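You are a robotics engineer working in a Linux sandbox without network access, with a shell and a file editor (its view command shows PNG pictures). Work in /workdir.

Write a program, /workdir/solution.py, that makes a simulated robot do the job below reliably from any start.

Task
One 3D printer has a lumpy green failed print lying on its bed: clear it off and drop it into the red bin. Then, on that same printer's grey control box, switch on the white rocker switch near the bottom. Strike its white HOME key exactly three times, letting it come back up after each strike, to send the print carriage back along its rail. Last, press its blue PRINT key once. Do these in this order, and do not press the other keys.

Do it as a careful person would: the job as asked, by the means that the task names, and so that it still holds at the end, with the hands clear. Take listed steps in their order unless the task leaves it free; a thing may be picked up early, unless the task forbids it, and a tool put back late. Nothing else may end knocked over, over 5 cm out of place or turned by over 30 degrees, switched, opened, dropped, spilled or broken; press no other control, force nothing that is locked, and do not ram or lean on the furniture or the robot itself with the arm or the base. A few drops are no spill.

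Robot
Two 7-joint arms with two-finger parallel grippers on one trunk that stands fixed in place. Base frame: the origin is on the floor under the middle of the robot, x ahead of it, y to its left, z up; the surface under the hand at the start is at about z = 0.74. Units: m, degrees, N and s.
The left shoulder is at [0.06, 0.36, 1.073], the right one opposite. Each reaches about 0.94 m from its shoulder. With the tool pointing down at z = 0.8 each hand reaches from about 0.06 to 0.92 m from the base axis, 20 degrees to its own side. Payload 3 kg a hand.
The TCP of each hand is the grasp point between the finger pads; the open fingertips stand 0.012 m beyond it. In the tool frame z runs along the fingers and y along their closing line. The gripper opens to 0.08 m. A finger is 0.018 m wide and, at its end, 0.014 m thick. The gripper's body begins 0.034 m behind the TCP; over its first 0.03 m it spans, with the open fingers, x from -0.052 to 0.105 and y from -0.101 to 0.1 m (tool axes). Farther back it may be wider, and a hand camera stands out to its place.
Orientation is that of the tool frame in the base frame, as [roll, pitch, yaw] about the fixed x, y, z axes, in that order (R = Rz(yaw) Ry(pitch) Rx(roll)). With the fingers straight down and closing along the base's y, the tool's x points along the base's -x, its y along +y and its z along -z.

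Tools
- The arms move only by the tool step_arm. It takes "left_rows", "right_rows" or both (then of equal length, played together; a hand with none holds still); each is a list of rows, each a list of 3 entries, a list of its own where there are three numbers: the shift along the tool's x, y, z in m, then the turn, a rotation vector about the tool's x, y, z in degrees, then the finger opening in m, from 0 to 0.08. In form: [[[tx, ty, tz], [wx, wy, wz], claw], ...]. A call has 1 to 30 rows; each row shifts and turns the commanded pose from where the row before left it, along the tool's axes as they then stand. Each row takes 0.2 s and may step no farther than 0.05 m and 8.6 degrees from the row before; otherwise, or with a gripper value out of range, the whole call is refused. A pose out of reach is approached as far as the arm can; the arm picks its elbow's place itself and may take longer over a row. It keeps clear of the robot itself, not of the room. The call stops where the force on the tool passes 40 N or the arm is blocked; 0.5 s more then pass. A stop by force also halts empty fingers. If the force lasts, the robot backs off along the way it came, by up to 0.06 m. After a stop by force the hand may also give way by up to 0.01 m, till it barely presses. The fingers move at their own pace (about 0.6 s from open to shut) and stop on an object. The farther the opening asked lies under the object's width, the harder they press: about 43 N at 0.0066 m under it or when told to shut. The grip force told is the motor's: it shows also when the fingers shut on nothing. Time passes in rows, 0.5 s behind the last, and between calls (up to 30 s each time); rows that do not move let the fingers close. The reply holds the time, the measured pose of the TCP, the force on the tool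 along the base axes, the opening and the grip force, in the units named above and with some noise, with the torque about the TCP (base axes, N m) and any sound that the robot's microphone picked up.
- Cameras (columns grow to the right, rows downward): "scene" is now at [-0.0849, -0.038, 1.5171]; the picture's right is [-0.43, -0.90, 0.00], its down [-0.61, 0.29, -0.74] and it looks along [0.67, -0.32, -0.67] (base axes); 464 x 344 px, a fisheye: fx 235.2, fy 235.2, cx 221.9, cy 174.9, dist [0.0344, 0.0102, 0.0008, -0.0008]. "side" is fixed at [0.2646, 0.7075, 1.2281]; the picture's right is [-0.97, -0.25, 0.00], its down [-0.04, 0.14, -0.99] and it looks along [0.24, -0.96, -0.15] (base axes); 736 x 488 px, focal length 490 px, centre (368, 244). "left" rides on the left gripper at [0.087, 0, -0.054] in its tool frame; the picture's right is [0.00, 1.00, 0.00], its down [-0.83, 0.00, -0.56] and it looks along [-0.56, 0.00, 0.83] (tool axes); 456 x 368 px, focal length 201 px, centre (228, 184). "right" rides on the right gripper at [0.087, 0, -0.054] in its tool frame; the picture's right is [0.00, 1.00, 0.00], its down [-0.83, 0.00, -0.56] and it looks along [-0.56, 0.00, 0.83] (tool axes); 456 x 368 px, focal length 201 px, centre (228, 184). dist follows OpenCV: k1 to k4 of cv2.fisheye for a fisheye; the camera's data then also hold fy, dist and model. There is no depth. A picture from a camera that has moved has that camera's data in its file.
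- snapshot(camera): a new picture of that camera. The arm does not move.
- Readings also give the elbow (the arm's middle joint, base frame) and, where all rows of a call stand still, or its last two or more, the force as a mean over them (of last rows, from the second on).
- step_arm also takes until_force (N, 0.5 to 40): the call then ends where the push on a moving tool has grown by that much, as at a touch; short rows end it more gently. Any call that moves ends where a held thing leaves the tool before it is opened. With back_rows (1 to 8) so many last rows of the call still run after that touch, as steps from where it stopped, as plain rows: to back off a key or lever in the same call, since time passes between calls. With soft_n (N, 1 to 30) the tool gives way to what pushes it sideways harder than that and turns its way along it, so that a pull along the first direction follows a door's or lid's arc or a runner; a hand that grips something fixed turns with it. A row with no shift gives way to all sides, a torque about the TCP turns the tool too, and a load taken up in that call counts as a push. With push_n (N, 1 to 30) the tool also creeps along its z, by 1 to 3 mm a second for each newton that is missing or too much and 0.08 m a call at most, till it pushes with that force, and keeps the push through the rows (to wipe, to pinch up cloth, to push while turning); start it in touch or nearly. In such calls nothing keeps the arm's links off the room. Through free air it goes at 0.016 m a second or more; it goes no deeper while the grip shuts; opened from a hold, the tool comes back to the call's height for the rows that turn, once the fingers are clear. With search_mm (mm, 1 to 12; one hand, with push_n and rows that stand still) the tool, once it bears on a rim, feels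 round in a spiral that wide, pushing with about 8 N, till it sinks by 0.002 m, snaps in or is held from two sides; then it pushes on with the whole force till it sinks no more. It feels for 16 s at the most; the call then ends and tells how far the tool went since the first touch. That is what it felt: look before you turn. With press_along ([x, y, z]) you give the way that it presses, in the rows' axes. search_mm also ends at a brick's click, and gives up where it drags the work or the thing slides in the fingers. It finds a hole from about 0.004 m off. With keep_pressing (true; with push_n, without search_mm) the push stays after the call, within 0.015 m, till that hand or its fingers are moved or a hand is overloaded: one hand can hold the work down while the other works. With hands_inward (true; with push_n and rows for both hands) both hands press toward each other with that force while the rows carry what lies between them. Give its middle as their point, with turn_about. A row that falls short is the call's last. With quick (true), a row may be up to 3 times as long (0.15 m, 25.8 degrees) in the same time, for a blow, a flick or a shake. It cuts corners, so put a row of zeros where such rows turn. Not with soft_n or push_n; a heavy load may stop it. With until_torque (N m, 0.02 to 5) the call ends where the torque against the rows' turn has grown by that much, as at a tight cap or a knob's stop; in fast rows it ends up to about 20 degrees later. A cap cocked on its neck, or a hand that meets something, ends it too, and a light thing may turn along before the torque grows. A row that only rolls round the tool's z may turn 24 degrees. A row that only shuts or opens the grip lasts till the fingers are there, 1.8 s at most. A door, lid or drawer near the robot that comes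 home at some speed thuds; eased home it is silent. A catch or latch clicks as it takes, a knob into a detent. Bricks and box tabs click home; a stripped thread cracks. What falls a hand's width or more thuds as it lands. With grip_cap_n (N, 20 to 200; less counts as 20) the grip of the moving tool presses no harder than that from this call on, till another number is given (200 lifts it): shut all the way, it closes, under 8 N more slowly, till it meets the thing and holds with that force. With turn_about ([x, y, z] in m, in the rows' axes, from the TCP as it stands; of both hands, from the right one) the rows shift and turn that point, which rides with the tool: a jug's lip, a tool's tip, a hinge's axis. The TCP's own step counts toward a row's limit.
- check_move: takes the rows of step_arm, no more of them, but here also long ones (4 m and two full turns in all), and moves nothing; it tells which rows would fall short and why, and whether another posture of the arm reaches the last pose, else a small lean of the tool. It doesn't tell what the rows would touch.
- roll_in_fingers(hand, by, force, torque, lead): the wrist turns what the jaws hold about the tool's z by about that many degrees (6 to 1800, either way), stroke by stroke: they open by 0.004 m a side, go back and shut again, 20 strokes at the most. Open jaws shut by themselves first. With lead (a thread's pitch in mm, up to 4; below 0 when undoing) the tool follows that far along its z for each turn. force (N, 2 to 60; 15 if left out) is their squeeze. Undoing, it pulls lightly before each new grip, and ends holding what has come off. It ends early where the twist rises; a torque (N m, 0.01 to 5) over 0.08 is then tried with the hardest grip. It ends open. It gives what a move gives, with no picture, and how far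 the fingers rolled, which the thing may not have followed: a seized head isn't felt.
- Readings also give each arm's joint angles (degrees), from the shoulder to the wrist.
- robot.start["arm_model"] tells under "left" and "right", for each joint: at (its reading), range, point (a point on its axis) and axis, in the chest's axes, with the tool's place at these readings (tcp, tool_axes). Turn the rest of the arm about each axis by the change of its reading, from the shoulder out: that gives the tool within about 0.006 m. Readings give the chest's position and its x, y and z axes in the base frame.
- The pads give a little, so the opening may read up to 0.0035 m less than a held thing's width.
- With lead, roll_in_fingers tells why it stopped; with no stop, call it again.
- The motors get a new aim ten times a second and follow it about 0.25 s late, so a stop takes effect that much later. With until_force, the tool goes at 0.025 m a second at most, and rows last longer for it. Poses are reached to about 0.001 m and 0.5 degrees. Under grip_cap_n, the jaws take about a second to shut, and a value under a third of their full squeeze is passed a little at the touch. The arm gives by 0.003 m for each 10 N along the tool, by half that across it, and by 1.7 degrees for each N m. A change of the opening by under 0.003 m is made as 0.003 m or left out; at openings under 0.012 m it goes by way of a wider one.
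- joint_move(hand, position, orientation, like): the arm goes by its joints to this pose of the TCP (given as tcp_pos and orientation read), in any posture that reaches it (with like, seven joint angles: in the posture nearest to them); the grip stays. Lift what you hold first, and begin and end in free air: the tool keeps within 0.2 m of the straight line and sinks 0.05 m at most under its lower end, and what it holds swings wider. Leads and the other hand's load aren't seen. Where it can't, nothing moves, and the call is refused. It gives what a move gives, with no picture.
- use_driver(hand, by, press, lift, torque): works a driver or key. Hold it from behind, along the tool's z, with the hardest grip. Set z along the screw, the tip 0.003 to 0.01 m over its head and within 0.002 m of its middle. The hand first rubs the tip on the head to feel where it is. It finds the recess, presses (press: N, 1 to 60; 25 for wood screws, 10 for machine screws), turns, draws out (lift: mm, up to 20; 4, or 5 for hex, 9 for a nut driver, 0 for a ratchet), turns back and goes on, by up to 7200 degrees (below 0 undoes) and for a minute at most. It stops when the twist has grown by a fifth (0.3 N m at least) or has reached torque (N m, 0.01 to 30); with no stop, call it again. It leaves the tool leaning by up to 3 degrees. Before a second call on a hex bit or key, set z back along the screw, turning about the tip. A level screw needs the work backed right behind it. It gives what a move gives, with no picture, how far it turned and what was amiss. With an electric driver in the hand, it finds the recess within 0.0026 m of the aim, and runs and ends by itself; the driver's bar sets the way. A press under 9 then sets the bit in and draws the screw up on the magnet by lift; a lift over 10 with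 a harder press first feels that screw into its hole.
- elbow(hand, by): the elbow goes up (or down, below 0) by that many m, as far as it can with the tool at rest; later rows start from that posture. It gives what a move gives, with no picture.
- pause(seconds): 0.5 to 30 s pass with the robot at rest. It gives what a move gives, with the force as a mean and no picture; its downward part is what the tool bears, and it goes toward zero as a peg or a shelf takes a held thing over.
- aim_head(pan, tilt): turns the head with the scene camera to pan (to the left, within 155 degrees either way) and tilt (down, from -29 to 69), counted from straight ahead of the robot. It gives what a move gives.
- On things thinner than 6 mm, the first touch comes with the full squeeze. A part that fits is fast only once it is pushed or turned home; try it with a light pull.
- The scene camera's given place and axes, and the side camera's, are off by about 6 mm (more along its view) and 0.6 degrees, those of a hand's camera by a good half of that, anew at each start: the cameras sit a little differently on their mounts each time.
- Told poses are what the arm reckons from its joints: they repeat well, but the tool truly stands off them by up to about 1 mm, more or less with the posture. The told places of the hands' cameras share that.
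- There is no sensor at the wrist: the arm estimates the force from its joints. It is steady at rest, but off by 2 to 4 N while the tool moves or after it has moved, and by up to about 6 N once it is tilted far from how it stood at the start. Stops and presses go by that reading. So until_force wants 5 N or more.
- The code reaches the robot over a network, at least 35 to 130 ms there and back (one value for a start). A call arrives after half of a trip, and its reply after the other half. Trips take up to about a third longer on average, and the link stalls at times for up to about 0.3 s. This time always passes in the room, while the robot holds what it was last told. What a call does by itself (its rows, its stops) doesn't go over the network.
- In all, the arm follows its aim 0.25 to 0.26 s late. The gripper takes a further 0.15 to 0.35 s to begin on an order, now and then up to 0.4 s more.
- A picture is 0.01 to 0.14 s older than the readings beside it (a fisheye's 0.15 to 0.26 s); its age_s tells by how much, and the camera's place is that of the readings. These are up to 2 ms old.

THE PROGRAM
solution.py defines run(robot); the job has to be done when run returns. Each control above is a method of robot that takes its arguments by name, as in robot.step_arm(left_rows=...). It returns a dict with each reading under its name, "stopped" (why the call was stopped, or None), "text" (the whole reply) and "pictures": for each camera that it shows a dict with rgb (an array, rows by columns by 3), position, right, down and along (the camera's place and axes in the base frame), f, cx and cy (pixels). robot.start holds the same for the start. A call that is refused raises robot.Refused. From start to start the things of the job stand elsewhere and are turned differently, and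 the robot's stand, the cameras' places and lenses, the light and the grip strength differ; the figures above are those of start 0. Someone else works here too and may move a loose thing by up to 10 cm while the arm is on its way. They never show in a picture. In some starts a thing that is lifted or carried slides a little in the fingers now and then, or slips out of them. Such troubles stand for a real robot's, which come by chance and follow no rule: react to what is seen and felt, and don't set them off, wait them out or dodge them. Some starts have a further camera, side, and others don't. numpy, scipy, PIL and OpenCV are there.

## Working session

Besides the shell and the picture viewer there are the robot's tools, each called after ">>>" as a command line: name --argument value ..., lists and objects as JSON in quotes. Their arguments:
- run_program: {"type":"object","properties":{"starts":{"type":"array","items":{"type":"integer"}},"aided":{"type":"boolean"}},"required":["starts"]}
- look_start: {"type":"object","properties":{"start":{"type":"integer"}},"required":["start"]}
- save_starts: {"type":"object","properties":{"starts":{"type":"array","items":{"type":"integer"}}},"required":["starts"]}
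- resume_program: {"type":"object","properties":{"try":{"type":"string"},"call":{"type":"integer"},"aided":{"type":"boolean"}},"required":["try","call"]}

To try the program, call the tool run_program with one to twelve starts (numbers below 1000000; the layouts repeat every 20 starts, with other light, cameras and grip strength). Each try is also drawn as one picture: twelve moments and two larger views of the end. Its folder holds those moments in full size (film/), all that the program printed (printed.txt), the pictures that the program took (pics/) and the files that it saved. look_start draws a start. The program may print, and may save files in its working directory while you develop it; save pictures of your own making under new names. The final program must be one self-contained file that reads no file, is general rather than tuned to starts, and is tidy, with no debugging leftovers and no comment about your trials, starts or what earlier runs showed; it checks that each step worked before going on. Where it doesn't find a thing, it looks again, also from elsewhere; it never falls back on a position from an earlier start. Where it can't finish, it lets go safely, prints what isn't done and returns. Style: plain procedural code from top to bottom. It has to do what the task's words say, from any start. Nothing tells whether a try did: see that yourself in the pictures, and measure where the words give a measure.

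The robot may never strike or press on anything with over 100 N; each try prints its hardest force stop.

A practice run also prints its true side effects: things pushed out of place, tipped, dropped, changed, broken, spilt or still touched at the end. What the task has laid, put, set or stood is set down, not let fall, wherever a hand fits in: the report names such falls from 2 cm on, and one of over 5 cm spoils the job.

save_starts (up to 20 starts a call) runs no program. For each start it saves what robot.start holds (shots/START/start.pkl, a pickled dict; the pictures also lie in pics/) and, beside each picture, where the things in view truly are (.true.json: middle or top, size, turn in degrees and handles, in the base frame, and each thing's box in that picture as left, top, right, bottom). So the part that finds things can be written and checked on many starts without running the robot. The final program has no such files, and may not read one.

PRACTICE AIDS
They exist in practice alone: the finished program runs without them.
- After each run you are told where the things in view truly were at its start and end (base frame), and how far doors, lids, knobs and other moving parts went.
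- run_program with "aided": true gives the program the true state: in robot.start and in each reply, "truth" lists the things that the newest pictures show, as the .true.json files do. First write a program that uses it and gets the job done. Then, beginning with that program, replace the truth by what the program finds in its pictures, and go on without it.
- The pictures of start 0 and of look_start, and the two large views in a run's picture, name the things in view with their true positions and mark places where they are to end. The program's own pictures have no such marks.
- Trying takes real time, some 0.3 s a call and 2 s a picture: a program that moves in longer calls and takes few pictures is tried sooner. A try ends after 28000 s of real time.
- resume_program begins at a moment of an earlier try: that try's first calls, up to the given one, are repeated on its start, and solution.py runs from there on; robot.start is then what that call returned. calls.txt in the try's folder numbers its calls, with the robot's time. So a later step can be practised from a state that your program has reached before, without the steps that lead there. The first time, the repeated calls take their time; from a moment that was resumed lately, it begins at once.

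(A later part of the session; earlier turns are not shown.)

>>> run_program --starts '[20,22,23,24,30,32,34,36,38,39]' --aided true

```text
start 20: the program ran to its end; ended at 144 s after 96 calls; force stops 0; side effects: none; picture: runs/015_start20/film.png
truly, at the start (base frame, m): failed print middle [0.604, -0.2, 0.848], turned -45.0 degrees; failed bin middle [0.439, -0.1, 0.77], turned -47.0 degrees; near printer power switch middle [0.701, 0.052, 0.875], turned to -7.0 degrees (shut -7.0, open 7.0); near printer home button middle [0.703, 0.048, 1.1], slid to -0.0 (shut 0.0, open 0.003); near printer print button middle [0.703, 0.048, 1.15], slid to -0.0 (shut 0.0, open 0.003); printed knob middle [0.765, 0.088, 1.224], turned -70.0 degrees; near printer load button middle [0.703, 0.048, 1.05], slid to -0.0 (shut 0.0, open 0.003)
truly, at the end (base frame, m): failed print middle [0.428, -0.095, 0.755], turned -53.0 degrees; failed bin middle [0.439, -0.1, 0.77], turned -47.0 degrees; near printer power switch middle [0.701, 0.052, 0.875], turned to 7.0 degrees (shut -7.0, open 7.0); near printer home button middle [0.703, 0.048, 1.1], slid to -0.0 (shut 0.0, open 0.003); near printer print button middle [0.703, 0.048, 1.15], slid to -0.0 (shut 0.0, open 0.003); near printer load button middle [0.703, 0.048, 1.05], slid to -0.0 (shut 0.0, open 0.003); near printer heat button middle [0.703, 0.048, 1.0], slid to -0.0 (shut 0.0, open 0.003); printed knob middle [0.765, 0.088, 1.224], turned -70.0 degrees; near printer print head middle [0.755, -0.116, 0.933], slid to -0.0001 (shut 0.0, open 0.3); near printer guide tube middle [0.804, -0.264, 1.102]; build sheet middle [0.652, -0.257, 0.835], turned -91.0 degrees; near printer bed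 middle [0.661, -0.257, 0.825], slid to 0.001 (shut -0.01, open 0.2); near printer gantry middle [0.778, -0.259, 0.945], slid to -0.0002 (shut 0.0, open 0.2); failed print middle [0.384, -0.082, 0.755], turned -40.0 degrees; failed print middle [0.379, -0.156, 0.755], turned -45.0 degrees
truly, parts that move: near printer power switch turns from -7 (shut) to 7 (open) degrees: -7 at the start, -7 to 7 on the way, 7 at the end; near printer home button slides from 0 (shut) to 3 (open) mm: -0 at the start, -0 to -0 on the way, -0 at the end; near printer print button slides from 0 (shut) to 3 (open) mm: -0 at the start, -0 to -0 on the way, -0 at the end; near printer load button slides from 0 (shut) to 3 (open) mm: -0 at the start, -0 to -0 on the way, -0 at the end; near printer heat button slides from 0 (shut) to 3 (open) mm: -0 at the start, -0 to -0 on the way, -0 at the end; near printer bed slides from -10 (shut) to 200 (open) mm: -0 at the start, -0 to 189.8 on the way, 1 at the end; near printer gantry slides from 0 (shut) to 200 (open) mm: -0 at the start, -19.8 to -0 on the way, -0.2 at the end; near printer print head slides from 0 (shut) to 300 (open) mm: 200 at the start, -29.2 to 200 on the way, -0.1 at the end
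Done: put the green print into the red bin
Done: switch the printer on
Done: strike HOME three times
Done: press PRINT

start 22: the program ran to its end; ended at 142 s after 96 calls; force stops 0; side effects: none; picture: runs/015_start22/film.png
truly, at the start (base frame, m): failed print middle [0.639, -0.165, 0.848], turned -45.0 degrees; failed bin middle [0.527, -0.046, 0.77], turned -45.0 degrees; near printer power switch middle [0.737, 0.087, 0.875], turned to -7.0 degrees (shut -7.0, open 7.0); near printer home button middle [0.738, 0.083, 1.1], slid to -0.0 (shut 0.0, open 0.003); near printer print button middle [0.738, 0.083, 1.15], slid to -0.0 (shut 0.0, open 0.003); printed knob middle [0.838, 0.086, 1.224], turned -70.0 degrees; near printer load button middle [0.738, 0.083, 1.05], slid to -0.0 (shut 0.0, open 0.003); near printer heat button middle [0.738, 0.083, 1.0], slid to -0.0 (shut 0.0, open 0.003)
truly, at the end (base frame, m): failed print middle [0.528, 0.021, 0.755], turned -91.0 degrees; failed bin middle [0.527, -0.046, 0.77], turned -45.0 degrees; near printer power switch middle [0.737, 0.087, 0.875], turned to 7.0 degrees (shut -7.0, open 7.0); near printer home button middle [0.738, 0.083, 1.1], slid to -0.0 (shut 0.0, open 0.003); near printer print button middle [0.738, 0.083, 1.15], slid to -0.0 (shut 0.0, open 0.003); near printer load button middle [0.738, 0.083, 1.05], slid to -0.0 (shut 0.0, open 0.003); near printer heat button middle [0.738, 0.083, 1.0], slid to -0.0 (shut 0.0, open 0.003); printed knob middle [0.838, 0.086, 1.224], turned -70.0 degrees; near printer print head middle [0.791, -0.08, 0.933], slid to -0.0001 (shut 0.0, open 0.3); failed print middle [0.472, -0.032, 0.755], turned -38.0 degrees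; build sheet middle [0.688, -0.221, 0.835], turned -91.0 degrees; near printer guide tube middle [0.839, -0.228, 1.102]; failed print middle [0.433, -0.069, 0.755], turned -48.0 degrees; near printer bed middle [0.696, -0.221, 0.825], slid to 0.001 (shut -0.01, open 0.2); failed print middle [0.471, -0.106, 0.755], turned -42.0 degrees
truly, parts that move: near printer power switch turns from -7 (shut) to 7 (open) degrees: -7 at the start, -7 to 7 on the way, 7 at the end; near printer home button slides from 0 (shut) to 3 (open) mm: -0 at the start, -0 to -0 on the way, -0 at the end; near printer print button slides from 0 (shut) to 3 (open) mm: -0 at the start, -0 to -0 on the way, -0 at the end; near printer load button slides from 0 (shut) to 3 (open) mm: -0 at the start, -0 to -0 on the way, -0 at the end; near printer heat button slides from 0 (shut) to 3 (open) mm: -0 at the start, -0 to -0 on the way, -0 at the end; near printer bed slides from -10 (shut) to 200 (open) mm: -0 at the start, -0 to 189.8 on the way, 1 at the end; near printer gantry slides from 0 (shut) to 200 (open) mm: -0 at the start, -19.8 to -0 on the way, -0.2 at the end; near printer print head slides from 0 (shut) to 300 (open) mm: 200 at the start, -29.2 to 200 on the way, -0.1 at the end
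Done: put the green print into the red bin
Done: switch the printer on
Done: strike HOME three times
Done: press PRINT

start 23: the program ran to its end; ended at 69 s after 52 calls; force stops 0; side effects: none; picture: runs/015_start23/film.png
truly, at the start (base frame, m): failed print middle [0.639, -0.094, 0.848], turned -45.0 degrees; failed bin middle [0.528, 0.046, 0.77], turned -56.0 degrees; near printer power switch middle [0.736, 0.158, 0.875], turned to -7.0 degrees (shut -7.0, open 7.0); near printer home button middle [0.738, 0.154, 1.1], slid to -0.0 (shut 0.0, open 0.003); near printer print button middle [0.738, 0.154, 1.15], slid to -0.0 (shut 0.0, open 0.003); near printer guide tube middle [0.849, -0.261, 1.101]; near printer print head middle [0.789, -0.209, 0.933], slid to 0.2 (shut 0.0, open 0.3); near printer gantry middle [0.813, -0.152, 0.945], slid to -0.0 (shut 0.0, open 0.2); printed knob middle [0.852, 0.202, 1.224], turned -70.0 degrees; near printer load button middle [0.738, 0.154, 1.05], slid to -0.0 (shut 0.0, open 0.003); filament coil middle [0.96, -0.337, 1.126], turned -90.0 degrees
truly, at the end (base frame, m): failed print middle [0.552, 0.078, 0.755], turned -125.0 degrees; failed bin middle [0.528, 0.046, 0.77], turned -56.0 degrees; near printer power switch middle [0.736, 0.158, 0.875], turned to -7.0 degrees (shut -7.0, open 7.0); near printer home button middle [0.738, 0.154, 1.1], slid to -0.0 (shut 0.0, open 0.003); near printer print button middle [0.738, 0.154, 1.15], slid to -0.0 (shut 0.0, open 0.003); build sheet middle [0.686, -0.15, 0.835], turned -90.0 degrees; near printer bed middle [0.695, -0.15, 0.825], slid to 0.0 (shut -0.01, open 0.2); near printer print head middle [0.789, -0.209, 0.933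], slid to 0.2 (shut 0.0, open 0.3); near printer gantry middle [0.813, -0.152, 0.945], slid to -0.0 (shut 0.0, open 0.2); near printer guide tube middle [0.849, -0.261, 1.101]; failed print middle [0.476, 0.072, 0.755], turned -49.0 degrees; near printer cable loom middle [0.928, -0.082, 1.005]; near printer heat button middle [0.738, 0.154, 1.0], slid to -0.0 (shut 0.0, open 0.003); near printer load button middle [0.738, 0.154, 1.05], slid to -0.0 (shut 0.0, open 0.003); filament coil middle [0.96, -0.337, 1.126], turned -90.0 degrees
truly, parts that move: near printer power switch turns from -7 (shut) to 7 (open) degrees: -7 at the start, -7 to -7 on the way, -7 at the end; near printer home button slides from 0 (shut) to 3 (open) mm: -0 at the start, -0 to -0 on the way, -0 at the end; near printer print button slides from 0 (shut) to 3 (open) mm: -0 at the start, -0 to -0 on the way, -0 at the end; near printer print head slides from 0 (shut) to 300 (open) mm: 200 at the start, 200 to 200 on the way, 200 at the end; near printer gantry slides from 0 (shut) to 200 (open) mm: -0 at the start, -0 to -0 on the way, -0 at the end; near printer load button slides from 0 (shut) to 3 (open) mm: -0 at the start, -0 to -0 on the way, -0 at the end; near printer bed slides from -10 (shut) to 200 (open) mm: -0 at the start, -0 to -0 on the way, 0 at the end; near printer heat button slides from 0 (shut) to 3 (open) mm: -0 at the start, -0 to -0 on the way, -0 at the end
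Done: put the green print into the red bin
Stopped, because I cannot make out the PRINT key from close up. Not done: switch the printer on; strike HOME three times; press PRINT.

start 24: the program ran to its end; ended at 135 s after 92 calls; force stops 0; side effects: none; picture: runs/015_start24/film.png
truly, at the start (base frame, m): failed print middle [0.569, -0.165, 0.848], turned -45.0 degrees; failed bin middle [0.406, -0.107, 0.77], turned -8.0 degrees; near printer power switch middle [0.666, 0.087, 0.875], turned to -7.0 degrees (shut -7.0, open 7.0); near printer home button middle [0.668, 0.083, 1.1], slid to -0.0 (shut 0.0, open 0.003); near printer print button middle [0.668, 0.083, 1.15], slid to -0.0 (shut 0.0, open 0.003); printed knob middle [0.738, 0.087, 1.224], turned -71.0 degrees; near printer load button middle [0.668, 0.083, 1.05], slid to -0.0 (shut 0.0, open 0.003); near printer heat button middle [0.668, 0.083, 1.0], slid to -0.0 (shut 0.0, open 0.003); near printer guide tube middle [0.778, -0.332, 1.101]
truly, at the end (base frame, m): failed print middle [0.389, -0.061, 0.755], turned -55.0 degrees; failed bin middle [0.406, -0.107, 0.77], turned -8.0 degrees; near printer power switch middle [0.666, 0.087, 0.875], turned to 7.0 degrees (shut -7.0, open 7.0); near printer home button middle [0.668, 0.083, 1.1], slid to -0.0 (shut 0.0, open 0.003); near printer print button middle [0.668, 0.083, 1.15], slid to -0.0 (shut 0.0, open 0.003); near printer load button middle [0.668, 0.083, 1.05], slid to -0.0 (shut 0.0, open 0.003); near printer heat button middle [0.668, 0.083, 1.0], slid to -0.0 (shut 0.0, open 0.003); printed knob middle [0.738, 0.087, 1.224], turned -71.0 degrees; near printer print head middle [0.72, -0.08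, 0.933], slid to -0.0001 (shut 0.0, open 0.3); near printer guide tube middle [0.769, -0.228, 1.102]; near printer cable loom middle [0.875, -0.081, 0.993]; near printer gantry middle [0.742, -0.223, 0.945], slid to -0.0002 (shut 0.0, open 0.2); build sheet middle [0.619, -0.221, 0.835], turned -91.0 degrees; near printer bed middle [0.625, -0.221, 0.825], slid to 0.0008 (shut -0.01, open 0.2)
truly, parts that move: near printer power switch turns from -7 (shut) to 7 (open) degrees: -7 at the start, -7 to 7 on the way, 7 at the end; near printer home button slides from 0 (shut) to 3 (open) mm: -0 at the start, -0 to -0 on the way, -0 at the end; near printer print button slides from 0 (shut) to 3 (open) mm: -0 at the start, -0 to -0 on the way, -0 at the end; near printer load button slides from 0 (shut) to 3 (open) mm: -0 at the start, -0 to -0 on the way, -0 at the end; near printer heat button slides from 0 (shut) to 3 (open) mm: -0 at the start, -0 to -0 on the way, -0 at the end; near printer bed slides from -10 (shut) to 200 (open) mm: -0 at the start, -0 to 189.8 on the way, 0.8 at the end; near printer gantry slides from 0 (shut) to 200 (open) mm: -0 at the start, -14.8 to -0 on the way, -0.2 at the end; near printer print head slides from 0 (shut) to 300 (open) mm: 200 at the start, -29.2 to 200 on the way, -0.1 at the end
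Done: put the green print into the red bin
Done: switch the printer on
Stopped, because the HOME key clicked 4 times. Not done: strike HOME three times; press PRINT.

start 30: the program ran to its end; ended at 159 s after 102 calls; force stops 0; side effects: none; picture: runs/015_start30/film.png
truly, at the start (base frame, m): failed print middle [0.604, -0.059, 0.848], turned -45.0 degrees; failed bin middle [0.472, 0.054, 0.77], turned -67.0 degrees; near printer power switch middle [0.701, 0.193, 0.875], turned to -7.0 degrees (shut -7.0, open 7.0); near printer home button middle [0.703, 0.189, 1.1], slid to -0.0 (shut 0.0, open 0.003); near printer print button middle [0.703, 0.189, 1.15], slid to -0.0 (shut 0.0, open 0.003); printed knob middle [0.757, 0.238, 1.224], turned -70.0 degrees; near printer load button middle [0.703, 0.189, 1.05], slid to -0.0 (shut 0.0, open 0.003); near printer heat button middle [0.703, 0.189, 1.0], slid to -0.0 (shut 0.0, open 0.003); near printer guide tube middle [0.814, -0.226, 1.101]
truly, at the end (base frame, m): failed print middle [0.497, 0.123, 0.755], turned -113.0 degrees; failed bin middle [0.472, 0.054, 0.77], turned -67.0 degrees; near printer power switch middle [0.701, 0.193, 0.875], turned to 7.0 degrees (shut -7.0, open 7.0); near printer home button middle [0.703, 0.189, 1.1], slid to -0.0 (shut 0.0, open 0.003); near printer print button middle [0.703, 0.189, 1.15], slid to -0.0 (shut 0.0, open 0.003); near printer load button middle [0.703, 0.189, 1.05], slid to -0.0 (shut 0.0, open 0.003); near printer heat button middle [0.703, 0.189, 1.0], slid to -0.0 (shut 0.0, open 0.003); printed knob middle [0.757, 0.238, 1.224], turned -70.0 degrees; near printer print head middle [0.755, 0.026, 0.933],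 slid to -0.0001 (shut 0.0, open 0.3); failed print middle [0.426, 0.09, 0.755], turned -60.0 degrees; failed print middle [0.377, 0.07, 0.755], turned -70.0 degrees; near printer guide tube middle [0.804, -0.122, 1.102]; failed print middle [0.397, 0.021, 0.755], turned -65.0 degrees; build sheet middle [0.652, -0.115, 0.835], turned -91.0 degrees
truly, parts that move: near printer power switch turns from -7 (shut) to 7 (open) degrees: -7 at the start, -7 to 7 on the way, 7 at the end; near printer home button slides from 0 (shut) to 3 (open) mm: -0 at the start, -0 to -0 on the way, -0 at the end; near printer print button slides from 0 (shut) to 3 (open) mm: -0 at the start, -0 to -0 on the way, -0 at the end; near printer load button slides from 0 (shut) to 3 (open) mm: -0 at the start, -0 to -0 on the way, -0 at the end; near printer heat button slides from 0 (shut) to 3 (open) mm: -0 at the start, -0 to -0 on the way, -0 at the end; near printer bed slides from -10 (shut) to 200 (open) mm: -0 at the start, -0 to 189.8 on the way, 1 at the end; near printer gantry slides from 0 (shut) to 200 (open) mm: -0 at the start, -19.8 to -0 on the way, -0.2 at the end; near printer print head slides from 0 (shut) to 300 (open) mm: 200 at the start, -27 to 200 on the way, -0.1 at the end
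Done: put the green print into the red bin
Done: switch the printer on
Done: strike HOME three times
Done: press PRINT

start 32: the program ran to its end; ended at 150 s after 96 calls; force stops 0; side effects: none; picture: runs/015_start32/film.png
truly, at the start (base frame, m): failed print middle [0.604, -0.059, 0.848], turned -45.0 degrees; failed bin middle [0.478, 0.048, 0.77], turned -28.0 degrees; near printer power switch middle [0.701, 0.193, 0.875], turned to -7.0 degrees (shut -7.0, open 7.0); near printer home button middle [0.703, 0.189, 1.1], slid to -0.0 (shut 0.0, open 0.003); near printer print button middle [0.703, 0.189, 1.15], slid to -0.0 (shut 0.0, open 0.003); near printer load button middle [0.703, 0.189, 1.05], slid to -0.0 (shut 0.0, open 0.003); near printer guide tube middle [0.814, -0.226, 1.101]; printed knob middle [0.813, 0.233, 1.224], turned -71.0 degrees; near printer heat button middle [0.703, 0.189, 1.0], slid to -0.0 (shut 0.0, open 0.003)
truly, at the end (base frame, m): failed print middle [0.453, 0.105, 0.755], turned -83.0 degrees; failed bin middle [0.478, 0.048, 0.77], turned -28.0 degrees; near printer power switch middle [0.701, 0.193, 0.875], turned to 7.0 degrees (shut -7.0, open 7.0); near printer home button middle [0.703, 0.189, 1.1], slid to -0.0 (shut 0.0, open 0.003); near printer print button middle [0.703, 0.189, 1.15], slid to -0.0 (shut 0.0, open 0.003); near printer load button middle [0.703, 0.189, 1.05], slid to -0.0 (shut 0.0, open 0.003); near printer heat button middle [0.703, 0.189, 1.0], slid to -0.0 (shut 0.0, open 0.003); printed knob middle [0.813, 0.233, 1.224], turned -71.0 degrees; near printer print head middle [0.755, 0.026, 0.933], slid to -0.0001 (shut 0.0, open 0.3); failed print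 middle [0.42, 0.045, 0.755], turned -21.0 degrees; near printer guide tube middle [0.804, -0.122, 1.102]; build sheet middle [0.652, -0.115, 0.835], turned -91.0 degrees; failed print middle [0.394, -0.001, 0.755], turned -30.0 degrees
truly, parts that move: near printer power switch turns from -7 (shut) to 7 (open) degrees: -7 at the start, -7 to 7 on the way, 7 at the end; near printer home button slides from 0 (shut) to 3 (open) mm: -0 at the start, -0 to -0 on the way, -0 at the end; near printer print button slides from 0 (shut) to 3 (open) mm: -0 at the start, -0 to -0 on the way, -0 at the end; near printer load button slides from 0 (shut) to 3 (open) mm: -0 at the start, -0 to -0 on the way, -0 at the end; near printer heat button slides from 0 (shut) to 3 (open) mm: -0 at the start, -0 to -0 on the way, -0 at the end; near printer bed slides from -10 (shut) to 200 (open) mm: -0 at the start, -0 to 189.8 on the way, 1 at the end; near printer gantry slides from 0 (shut) to 200 (open) mm: -0 at the start, -19.8 to -0 on the way, -0.2 at the end; near printer print head slides from 0 (shut) to 300 (open) mm: 200 at the start, -29.2 to 200 on the way, -0.1 at the end
Done: put the green print into the red bin
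Done: switch the printer on
Done: strike HOME three times
Done: press PRINT

start 34: the program ran to its end; ended at 150 s after 96 calls; force stops 0; side effects: none; picture: runs/015_start34/film.png
truly, at the start (base frame, m): failed print middle [0.604, -0.129, 0.848], turned -45.0 degrees; failed bin middle [0.47, 0.006, 0.77], turned -54.0 degrees; near printer power switch middle [0.701, 0.123, 0.875], turned to -7.0 degrees (shut -7.0, open 7.0); near printer home button middle [0.703, 0.119, 1.1], slid to -0.0 (shut 0.0, open 0.003); near printer print button middle [0.703, 0.119, 1.15], slid to -0.0 (shut 0.0, open 0.003); printed knob middle [0.804, 0.154, 1.224], turned -70.0 degrees
truly, at the end (base frame, m): failed print middle [0.493, 0.057, 0.755], turned -130.0 degrees; failed bin middle [0.47, 0.006, 0.77], turned -54.0 degrees; near printer power switch middle [0.701, 0.123, 0.875], turned to 7.0 degrees (shut -7.0, open 7.0); near printer home button middle [0.703, 0.119, 1.1], slid to -0.0 (shut 0.0, open 0.003); near printer print button middle [0.703, 0.119, 1.15], slid to -0.0 (shut 0.0, open 0.003); near printer load button middle [0.703, 0.119, 1.05], slid to -0.0 (shut 0.0, open 0.003); near printer heat button middle [0.703, 0.119, 1.0], slid to -0.0 (shut 0.0, open 0.003); printed knob middle [0.804, 0.154, 1.224], turned -70.0 degrees; near printer print head middle [0.755, -0.045, 0.933], slid to -0.0001 (shut 0.0, open 0.3); near printer guide tube middle [0.804, -0.193, 1.102]; failed print middle [0.416, 0.03, 0.755], turned -47.0 degrees; build sheet middle [0.652, -0.186, 0.835], turned -91.0 degrees; near printer bed middle [0.661, -0.186, 0.825], slid to 0.001 (shut -0.01, open 0.2); failed print middle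 [0.373, -0.001, 0.755], turned -57.0 degrees; near printer gantry middle [0.778, -0.188, 0.945], slid to -0.0002 (shut 0.0, open 0.2); failed print middle [0.404, -0.044, 0.755], turned -51.0 degrees
truly, parts that move: near printer power switch turns from -7 (shut) to 7 (open) degrees: -7 at the start, -7 to 7 on the way, 7 at the end; near printer home button slides from 0 (shut) to 3 (open) mm: -0 at the start, -0 to -0 on the way, -0 at the end; near printer print button slides from 0 (shut) to 3 (open) mm: -0 at the start, -0 to -0 on the way, -0 at the end; near printer load button slides from 0 (shut) to 3 (open) mm: -0 at the start, -0 to -0 on the way, -0 at the end; near printer heat button slides from 0 (shut) to 3 (open) mm: -0 at the start, -0 to -0 on the way, -0 at the end; near printer bed slides from -10 (shut) to 200 (open) mm: -0 at the start, -0 to 189.8 on the way, 1 at the end; near printer gantry slides from 0 (shut) to 200 (open) mm: -0 at the start, -15.9 to -0 on the way, -0.2 at the end; near printer print head slides from 0 (shut) to 300 (open) mm: 200 at the start, -29.2 to 200 on the way, -0.1 at the end
Done: put the green print into the red bin
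Done: switch the printer on
Done: strike HOME three times
Done: press PRINT

start 36: the program ran to its end; ended at 172 s after 120 calls; force stops 0; side effects: none; picture: runs/015_start36/film.png
truly, at the start (base frame, m): failed print middle [0.569, -0.165, 0.848], turned -45.0 degrees; failed bin middle [0.457, -0.046, 0.77], turned -45.0 degrees; near printer power switch middle [0.666, 0.087, 0.875], turned to -7.0 degrees (shut -7.0, open 7.0); near printer home button middle [0.668, 0.083, 1.1], slid to -0.0 (shut 0.0, open 0.003); near printer print button middle [0.668, 0.083, 1.15], slid to -0.0 (shut 0.0, open 0.003); printed knob middle [0.772, 0.121, 1.224], turned -71.0 degrees; near printer load button middle [0.668, 0.083, 1.05], slid to -0.0 (shut 0.0, open 0.003); near printer heat button middle [0.668, 0.083, 1.0], slid to -0.0 (shut 0.0, open 0.003); near printer guide tube middle [0.778, -0.332, 1.101]
truly, at the end (base frame, m): failed print middle [0.451, 0.026, 0.755], turned -105.0 degrees; failed bin middle [0.457, -0.046, 0.77], turned -45.0 degrees; near printer power switch middle [0.666, 0.087, 0.875], turned to 7.0 degrees (shut -7.0, open 7.0); near printer home button middle [0.668, 0.083, 1.1], slid to -0.0 (shut 0.0, open 0.003); near printer print button middle [0.668, 0.083, 1.15], slid to -0.0 (shut 0.0, open 0.003); near printer load button middle [0.668, 0.083, 1.05], slid to -0.0 (shut 0.0, open 0.003); near printer heat button middle [0.668, 0.083, 1.0], slid to -0.0 (shut 0.0, open 0.003); printed knob middle [0.772, 0.121, 1.224], turned -71.0 degrees; near printer guide tube middle [0.769, -0.228, 1.102]; near printer print head middle [0.72, -0.08, 0.933], slid to -0.0001 (shut 0.0, open 0.3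); build sheet middle [0.617, -0.221, 0.835], turned -91.0 degrees; near printer gantry middle [0.742, -0.223, 0.945], slid to -0.0002 (shut 0.0, open 0.2); near printer bed middle [0.625, -0.221, 0.825], slid to 0.001 (shut -0.01, open 0.2); failed print middle [0.401, -0.032, 0.755], turned -38.0 degrees; failed print middle [0.363, -0.069, 0.755], turned -48.0 degrees; failed print middle [0.4, -0.106, 0.755], turned -42.0 degrees
truly, parts that move: near printer power switch turns from -7 (shut) to 7 (open) degrees: -7 at the start, -7 to 7 on the way, 7 at the end; near printer home button slides from 0 (shut) to 3 (open) mm: -0 at the start, -0 to -0 on the way, -0 at the end; near printer print button slides from 0 (shut) to 3 (open) mm: -0 at the start, -0 to -0 on the way, -0 at the end; near printer load button slides from 0 (shut) to 3 (open) mm: -0 at the start, -0 to -0 on the way, -0 at the end; near printer heat button slides from 0 (shut) to 3 (open) mm: -0 at the start, -0 to -0 on the way, -0 at the end; near printer bed slides from -10 (shut) to 200 (open) mm: -0 at the start, -0 to 189.8 on the way, 1 at the end; near printer gantry slides from 0 (shut) to 200 (open) mm: -0 at the start, -19.8 to -0 on the way, -0.2 at the end; near printer print head slides from 0 (shut) to 300 (open) mm: 200 at the start, -29.2 to 200 on the way, -0.1 at the end
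The print is not in the bin yet; taking it again.
Done: put the green print into the red bin
Done: switch the printer on
Done: strike HOME three times
Done: press PRINT

start 38: the program ran to its end; ended at 152 s after 100 calls; force stops 0; side effects: none; picture: runs/015_start38/film.png
truly, at the start (base frame, m): failed print middle [0.569, -0.165, 0.848], turned -45.0 degrees; failed bin middle [0.457, -0.046, 0.77], turned -45.0 degrees; near printer power switch middle [0.666, 0.087, 0.875], turned to -7.0 degrees (shut -7.0, open 7.0); near printer home button middle [0.668, 0.083, 1.1], slid to -0.0 (shut 0.0, open 0.003); near printer print button middle [0.668, 0.083, 1.15], slid to -0.0 (shut 0.0, open 0.003); printed knob middle [0.778, 0.127, 1.224], turned -71.0 degrees; near printer load button middle [0.668, 0.083, 1.05], slid to -0.0 (shut 0.0, open 0.003); near printer heat button middle [0.668, 0.083, 1.0], slid to -0.0 (shut 0.0, open 0.003)
truly, at the end (base frame, m): failed print middle [0.452, 0.026, 0.755], turned -81.0 degrees; failed bin middle [0.457, -0.046, 0.77], turned -45.0 degrees; near printer power switch middle [0.666, 0.087, 0.875], turned to 7.0 degrees (shut -7.0, open 7.0); near printer home button middle [0.668, 0.083, 1.1], slid to -0.0 (shut 0.0, open 0.003); near printer print button middle [0.668, 0.083, 1.15], slid to -0.0 (shut 0.0, open 0.003); near printer load button middle [0.668, 0.083, 1.05], slid to -0.0 (shut 0.0, open 0.003); near printer heat button middle [0.668, 0.083, 1.0], slid to -0.0 (shut 0.0, open 0.003); printed knob middle [0.778, 0.127, 1.224], turned -71.0 degrees; near printer guide tube middle [0.769, -0.228, 1.102]; near printer print head middle [0.72, -0.08, 0.933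], slid to -0.0001 (shut 0.0, open 0.3); build sheet middle [0.617, -0.221, 0.835], turned -91.0 degrees; near printer gantry middle [0.742, -0.223, 0.945], slid to -0.0002 (shut 0.0, open 0.2); near printer bed middle [0.625, -0.221, 0.825], slid to 0.001 (shut -0.01, open 0.2); failed print middle [0.401, -0.032, 0.755], turned -38.0 degrees; failed print middle [0.363, -0.069, 0.755], turned -48.0 degrees; failed print middle [0.4, -0.106, 0.755], turned -42.0 degrees
truly, parts that move: near printer power switch turns from -7 (shut) to 7 (open) degrees: -7 at the start, -7 to 7 on the way, 7 at the end; near printer home button slides from 0 (shut) to 3 (open) mm: -0 at the start, -0 to -0 on the way, -0 at the end; near printer print button slides from 0 (shut) to 3 (open) mm: -0 at the start, -0 to -0 on the way, -0 at the end; near printer load button slides from 0 (shut) to 3 (open) mm: -0 at the start, -0 to -0 on the way, -0 at the end; near printer heat button slides from 0 (shut) to 3 (open) mm: -0 at the start, -0 to -0 on the way, -0 at the end; near printer bed slides from -10 (shut) to 200 (open) mm: -0 at the start, -0 to 189.8 on the way, 1 at the end; near printer gantry slides from 0 (shut) to 200 (open) mm: -0 at the start, -19.1 to -0 on the way, -0.2 at the end; near printer print head slides from 0 (shut) to 300 (open) mm: 200 at the start, -29.2 to 200 on the way, -0.1 at the end
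Done: put the green print into the red bin
Done: switch the printer on
Done: strike HOME three times
Done: press PRINT

start 39: the program ran to its end; ended at 158 s after 105 calls; force stops 0; side effects: none; picture: runs/015_start39/film.png
truly, at the start (base frame, m): failed print middle [0.604, -0.129, 0.848], turned -45.0 degrees; failed bin middle [0.529, 0.023, 0.77], turned -51.0 degrees; near printer power switch middle [0.701, 0.123, 0.875], turned to -7.0 degrees (shut -7.0, open 7.0); near printer home button middle [0.703, 0.119, 1.1], slid to -0.0 (shut 0.0, open 0.003); near printer print button middle [0.703, 0.119, 1.15], slid to -0.0 (shut 0.0, open 0.003); printed knob middle [0.797, 0.147, 1.224], turned -70.0 degrees; near printer guide tube middle [0.814, -0.297, 1.101]; near printer load button middle [0.703, 0.119, 1.05], slid to -0.0 (shut 0.0, open 0.003)
truly, at the end (base frame, m): failed print middle [0.55, 0.069, 0.755], turned -85.0 degrees; failed bin middle [0.529, 0.023, 0.77], turned -51.0 degrees; near printer power switch middle [0.701, 0.123, 0.875], turned to 7.0 degrees (shut -7.0, open 7.0); near printer home button middle [0.703, 0.119, 1.1], slid to -0.0 (shut 0.0, open 0.003); near printer print button middle [0.703, 0.119, 1.15], slid to -0.0 (shut 0.0, open 0.003); near printer load button middle [0.703, 0.119, 1.05], slid to -0.0 (shut 0.0, open 0.003); near printer heat button middle [0.703, 0.119, 1.0], slid to -0.0 (shut 0.0, open 0.003); printed knob middle [0.797, 0.147, 1.224], turned -70.0 degrees; near printer print head middle [0.755, -0.045, 0.933], slid to -0.0001 (shut 0.0, open 0.3); failed print middle [0.475, 0.044, 0.755], turned -44.0 degrees; near printer guide tube middle [0.804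, -0.193, 1.102]; failed print middle [0.432, 0.012, 0.755], turned -54.0 degrees; build sheet middle [0.652, -0.187, 0.835], turned -91.0 degrees; failed print middle [0.465, -0.029, 0.755], turned -49.0 degrees; near printer bed middle [0.661, -0.186, 0.825], slid to 0.001 (shut -0.01, open 0.2); near printer gantry middle [0.778, -0.188, 0.945], slid to -0.0002 (shut 0.0, open 0.2)
truly, parts that move: near printer power switch turns from -7 (shut) to 7 (open) degrees: -7 at the start, -7 to 7 on the way, 7 at the end; near printer home button slides from 0 (shut) to 3 (open) mm: -0 at the start, -0 to -0 on the way, -0 at the end; near printer print button slides from 0 (shut) to 3 (open) mm: -0 at the start, -0 to -0 on the way, -0 at the end; near printer load button slides from 0 (shut) to 3 (open) mm: -0 at the start, -0 to -0 on the way, -0 at the end; near printer heat button slides from 0 (shut) to 3 (open) mm: -0 at the start, -0 to -0 on the way, -0 at the end; near printer bed slides from -10 (shut) to 200 (open) mm: -0 at the start, -0 to 130 on the way, 1 at the end; near printer gantry slides from 0 (shut) to 200 (open) mm: -0 at the start, -14.8 to -0 on the way, -0.2 at the end; near printer print head slides from 0 (shut) to 300 (open) mm: 200 at the start, -29.2 to 200 on the way, -0.1 at the end
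Done: put the green print into the red bin
Done: switch the printer on
Done: strike HOME three times
Done: press PRINT
```

```bash
cd /workdir && python an.py 015
```

```text
015_start20 lump[ 1.4  1.7 -6.3] bin[ 3.2  1.6 28.1] bed[317.8 316.9] take:True[-1.  -0.4  3.8] w32.8@23 plan-10/19 plan-10/16 drop z776[ -4.6   1.9 -21.1]@35 again[ 0.2  0.8 -2. ]@43 prin[-1.1 -0.3 -0.4] 0.88 0.38 0.42 home[-4.3 -0.3 -0.2] powe[-0.7 -0.7 -0.9] (click@72) lit1 (click@86) (click@104) (click@122) (click@140) Fmax 4
015_start22 lump[-0.8  0.2 -3.4] bin[ 2.3 -0.3 27.3] bed[312.9 313.7] take:True[ 0.4 -0.5  3.8] w33.2@23 plan-50/13 plan-50/13 drop z776[ -3.2   3.2 -20.5]@36 again[-0.  -0.4 -4.6]@44 prin[0.9 1.5 0.5] 0.86 0.35 0.35 home[-1.4  1.3  0.3] powe[-1.6  1.4  1.6] (click@74) lit1 (click@87) (click@104) (click@122) (click@139) Fmax 4
015_start23 lump[ 2.2  0.4 -7. ] bin[ 1.3 -0.8 29.6] bed[318.8 318.4] take:True[-0.4 -0.5  4.4] w33.1@23 plan-80/15 plan-70/14 drop z777[ -0.6  -4.2 -22.2]@36 again[ 1.3  0.4 -5.8]@44 Fmax 5
015_start24 lump[ 1.   0.4 -6.5] bin[ 0.3 -1.9 29.9] bed[318.7 317.7] take:True[-2.6  0.3  5.2] w32.5@22 plan-10/15 plan-10/16 drop z777[ -9.8   5.7 -22.3]@34 again[-0.1 -0.3 -3.2]@42 prin[-0.7  0.6  1.2] 0.84 0.36 0.32 home[-3.1  0.6  0.7] powe[-2.3  0.5  2. ] (click@71) lit1 (click@84) (click@102) (click, click@121) Fmax 5
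015_start30 lump[ 1.   1.2 -9.8] bin[ 0.9 -0.7 28.6] bed[320.  319.4] MOVED[-54.  -2.   0.]@16 take:True[-1.2 -0.3  5.7] w32.7@28 plan-5/12 plan-65/11 plan-65/11 drop z776[ -2.4   9.1 -21.3]@43 again[-2.5 -0.5 -2.7]@52 prin[ 0.1  0.9 -0.7] 0.86 0.37 0.35 home[-4.5  1.1  0.5] powe[-1.3  1.1  0.3] (click@84) lit1 (click@99) (click@118) (click@137) (click@155) Fmax 6
015_start32 lump[-0.5  0.1 -8.4] bin[-1.3 -0.4 31.7] bed[316. 318.] take:True[-1.4 -0.2  4.8] w32.6@24 plan-35/11 plan-35/12 drop z779[-13.5   3.  -24.3]@37 again[ 0.1 -1.2 -9.4]@45 prin[-0.3  1.2  0.1] 0.76 0.31 0.30 home[-2.7  0.9 -0.3] powe[-2.   1.2  1.1] (click@78) lit1 (click@92) (click@110) (click@128) (click@147) Fmax 5
015_start34 lump[ 0.2  2.  -4.7] bin[ 1.8  1.2 29.8] bed[314.2 314.3] take:True[-1.5  0.   5.2] w32.5@25 plan-85/16 plan-80/13 drop z778[ -3.8  10.7 -22.5]@38 again[ 2.2  2.1 -5.8]@47 prin[1.6 1.2 1.3] 0.83 0.40 0.35 home[-2.1  1.   1.8] powe[-0.5  0.9  2.6] (click@78) lit1 (click@92) (click@110) (click@128) (click@147) Fmax 3
015_start36 lump[ 3.2  1.2 -6.7] bin[ 3.   0.5 26.9] bed[320. 318.] take:True[0.  0.3 6.2] w32.0@24 plan-50/13 STOP@27[stopped in row 6 (right hand): the held thing left the tool; the commanded pose is now the] drop z877[ 27.3 -29.1 -29.1]@28 again[ 0.3  1.6 -3.8]@34 take:True[-0.8  1.   5.5] w30.7@47 plan-45/14 plan-45/14 drop z775[ -7.8   3.9 -20.3]@60 again[ 1.5 -2.6  5.7]@73 prin[ 0.2  1.8 -0.4] 0.82 0.34 0.33 home[-4.3  1.8  0.6] powe[-1.1  1.8  0.4] (click@102) lit1 (click@115) (click@133) (click@151) (click@169) Fmax 4
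015_start38 lump[ 0.3  2.5 -9. ] bin[-1.  -1.1 28.2] bed[316. 318.] take:True[-1.7 -0.4  3.8] w33.0@24 plan-45/13 plan-45/13 drop z777[ -2.6   4.8 -21.9]@38 again[ 1.7 -0.3 -7.6]@51 prin[ 0.1 -0.5 -0.1] 0.86 0.37 0.40 home[-2.4 -0.6 -0.4] powe[-0.4 -0.9 -0.4] (click@81) lit1 (click@95) (click@112) (click@130) (click@148) Fmax 4
015_start39 lump[-0.9 -0.  -8.3] bin[ 1.2 -0.5 25. ] bed[316. 318.] MOVED[6. 2. 0.]@14 MOVED[56. 19.  0.]@15 take:True[-1.3 -0.2  2.3] w33.5@30 plan-80/17 plan-85/17 drop z773[ -1.3  14.  -18. ]@45 again[-1.2 -0.1 -6.4]@54 prin[-0.9 -0.4  0.3] 0.87 0.33 0.40 home[-2.6 -0.7 -0.8] powe[-2.5 -0.1  1.4] (click@86) lit1 (click@100) (click@118) (click@136) (click@154) Fmax 5
```

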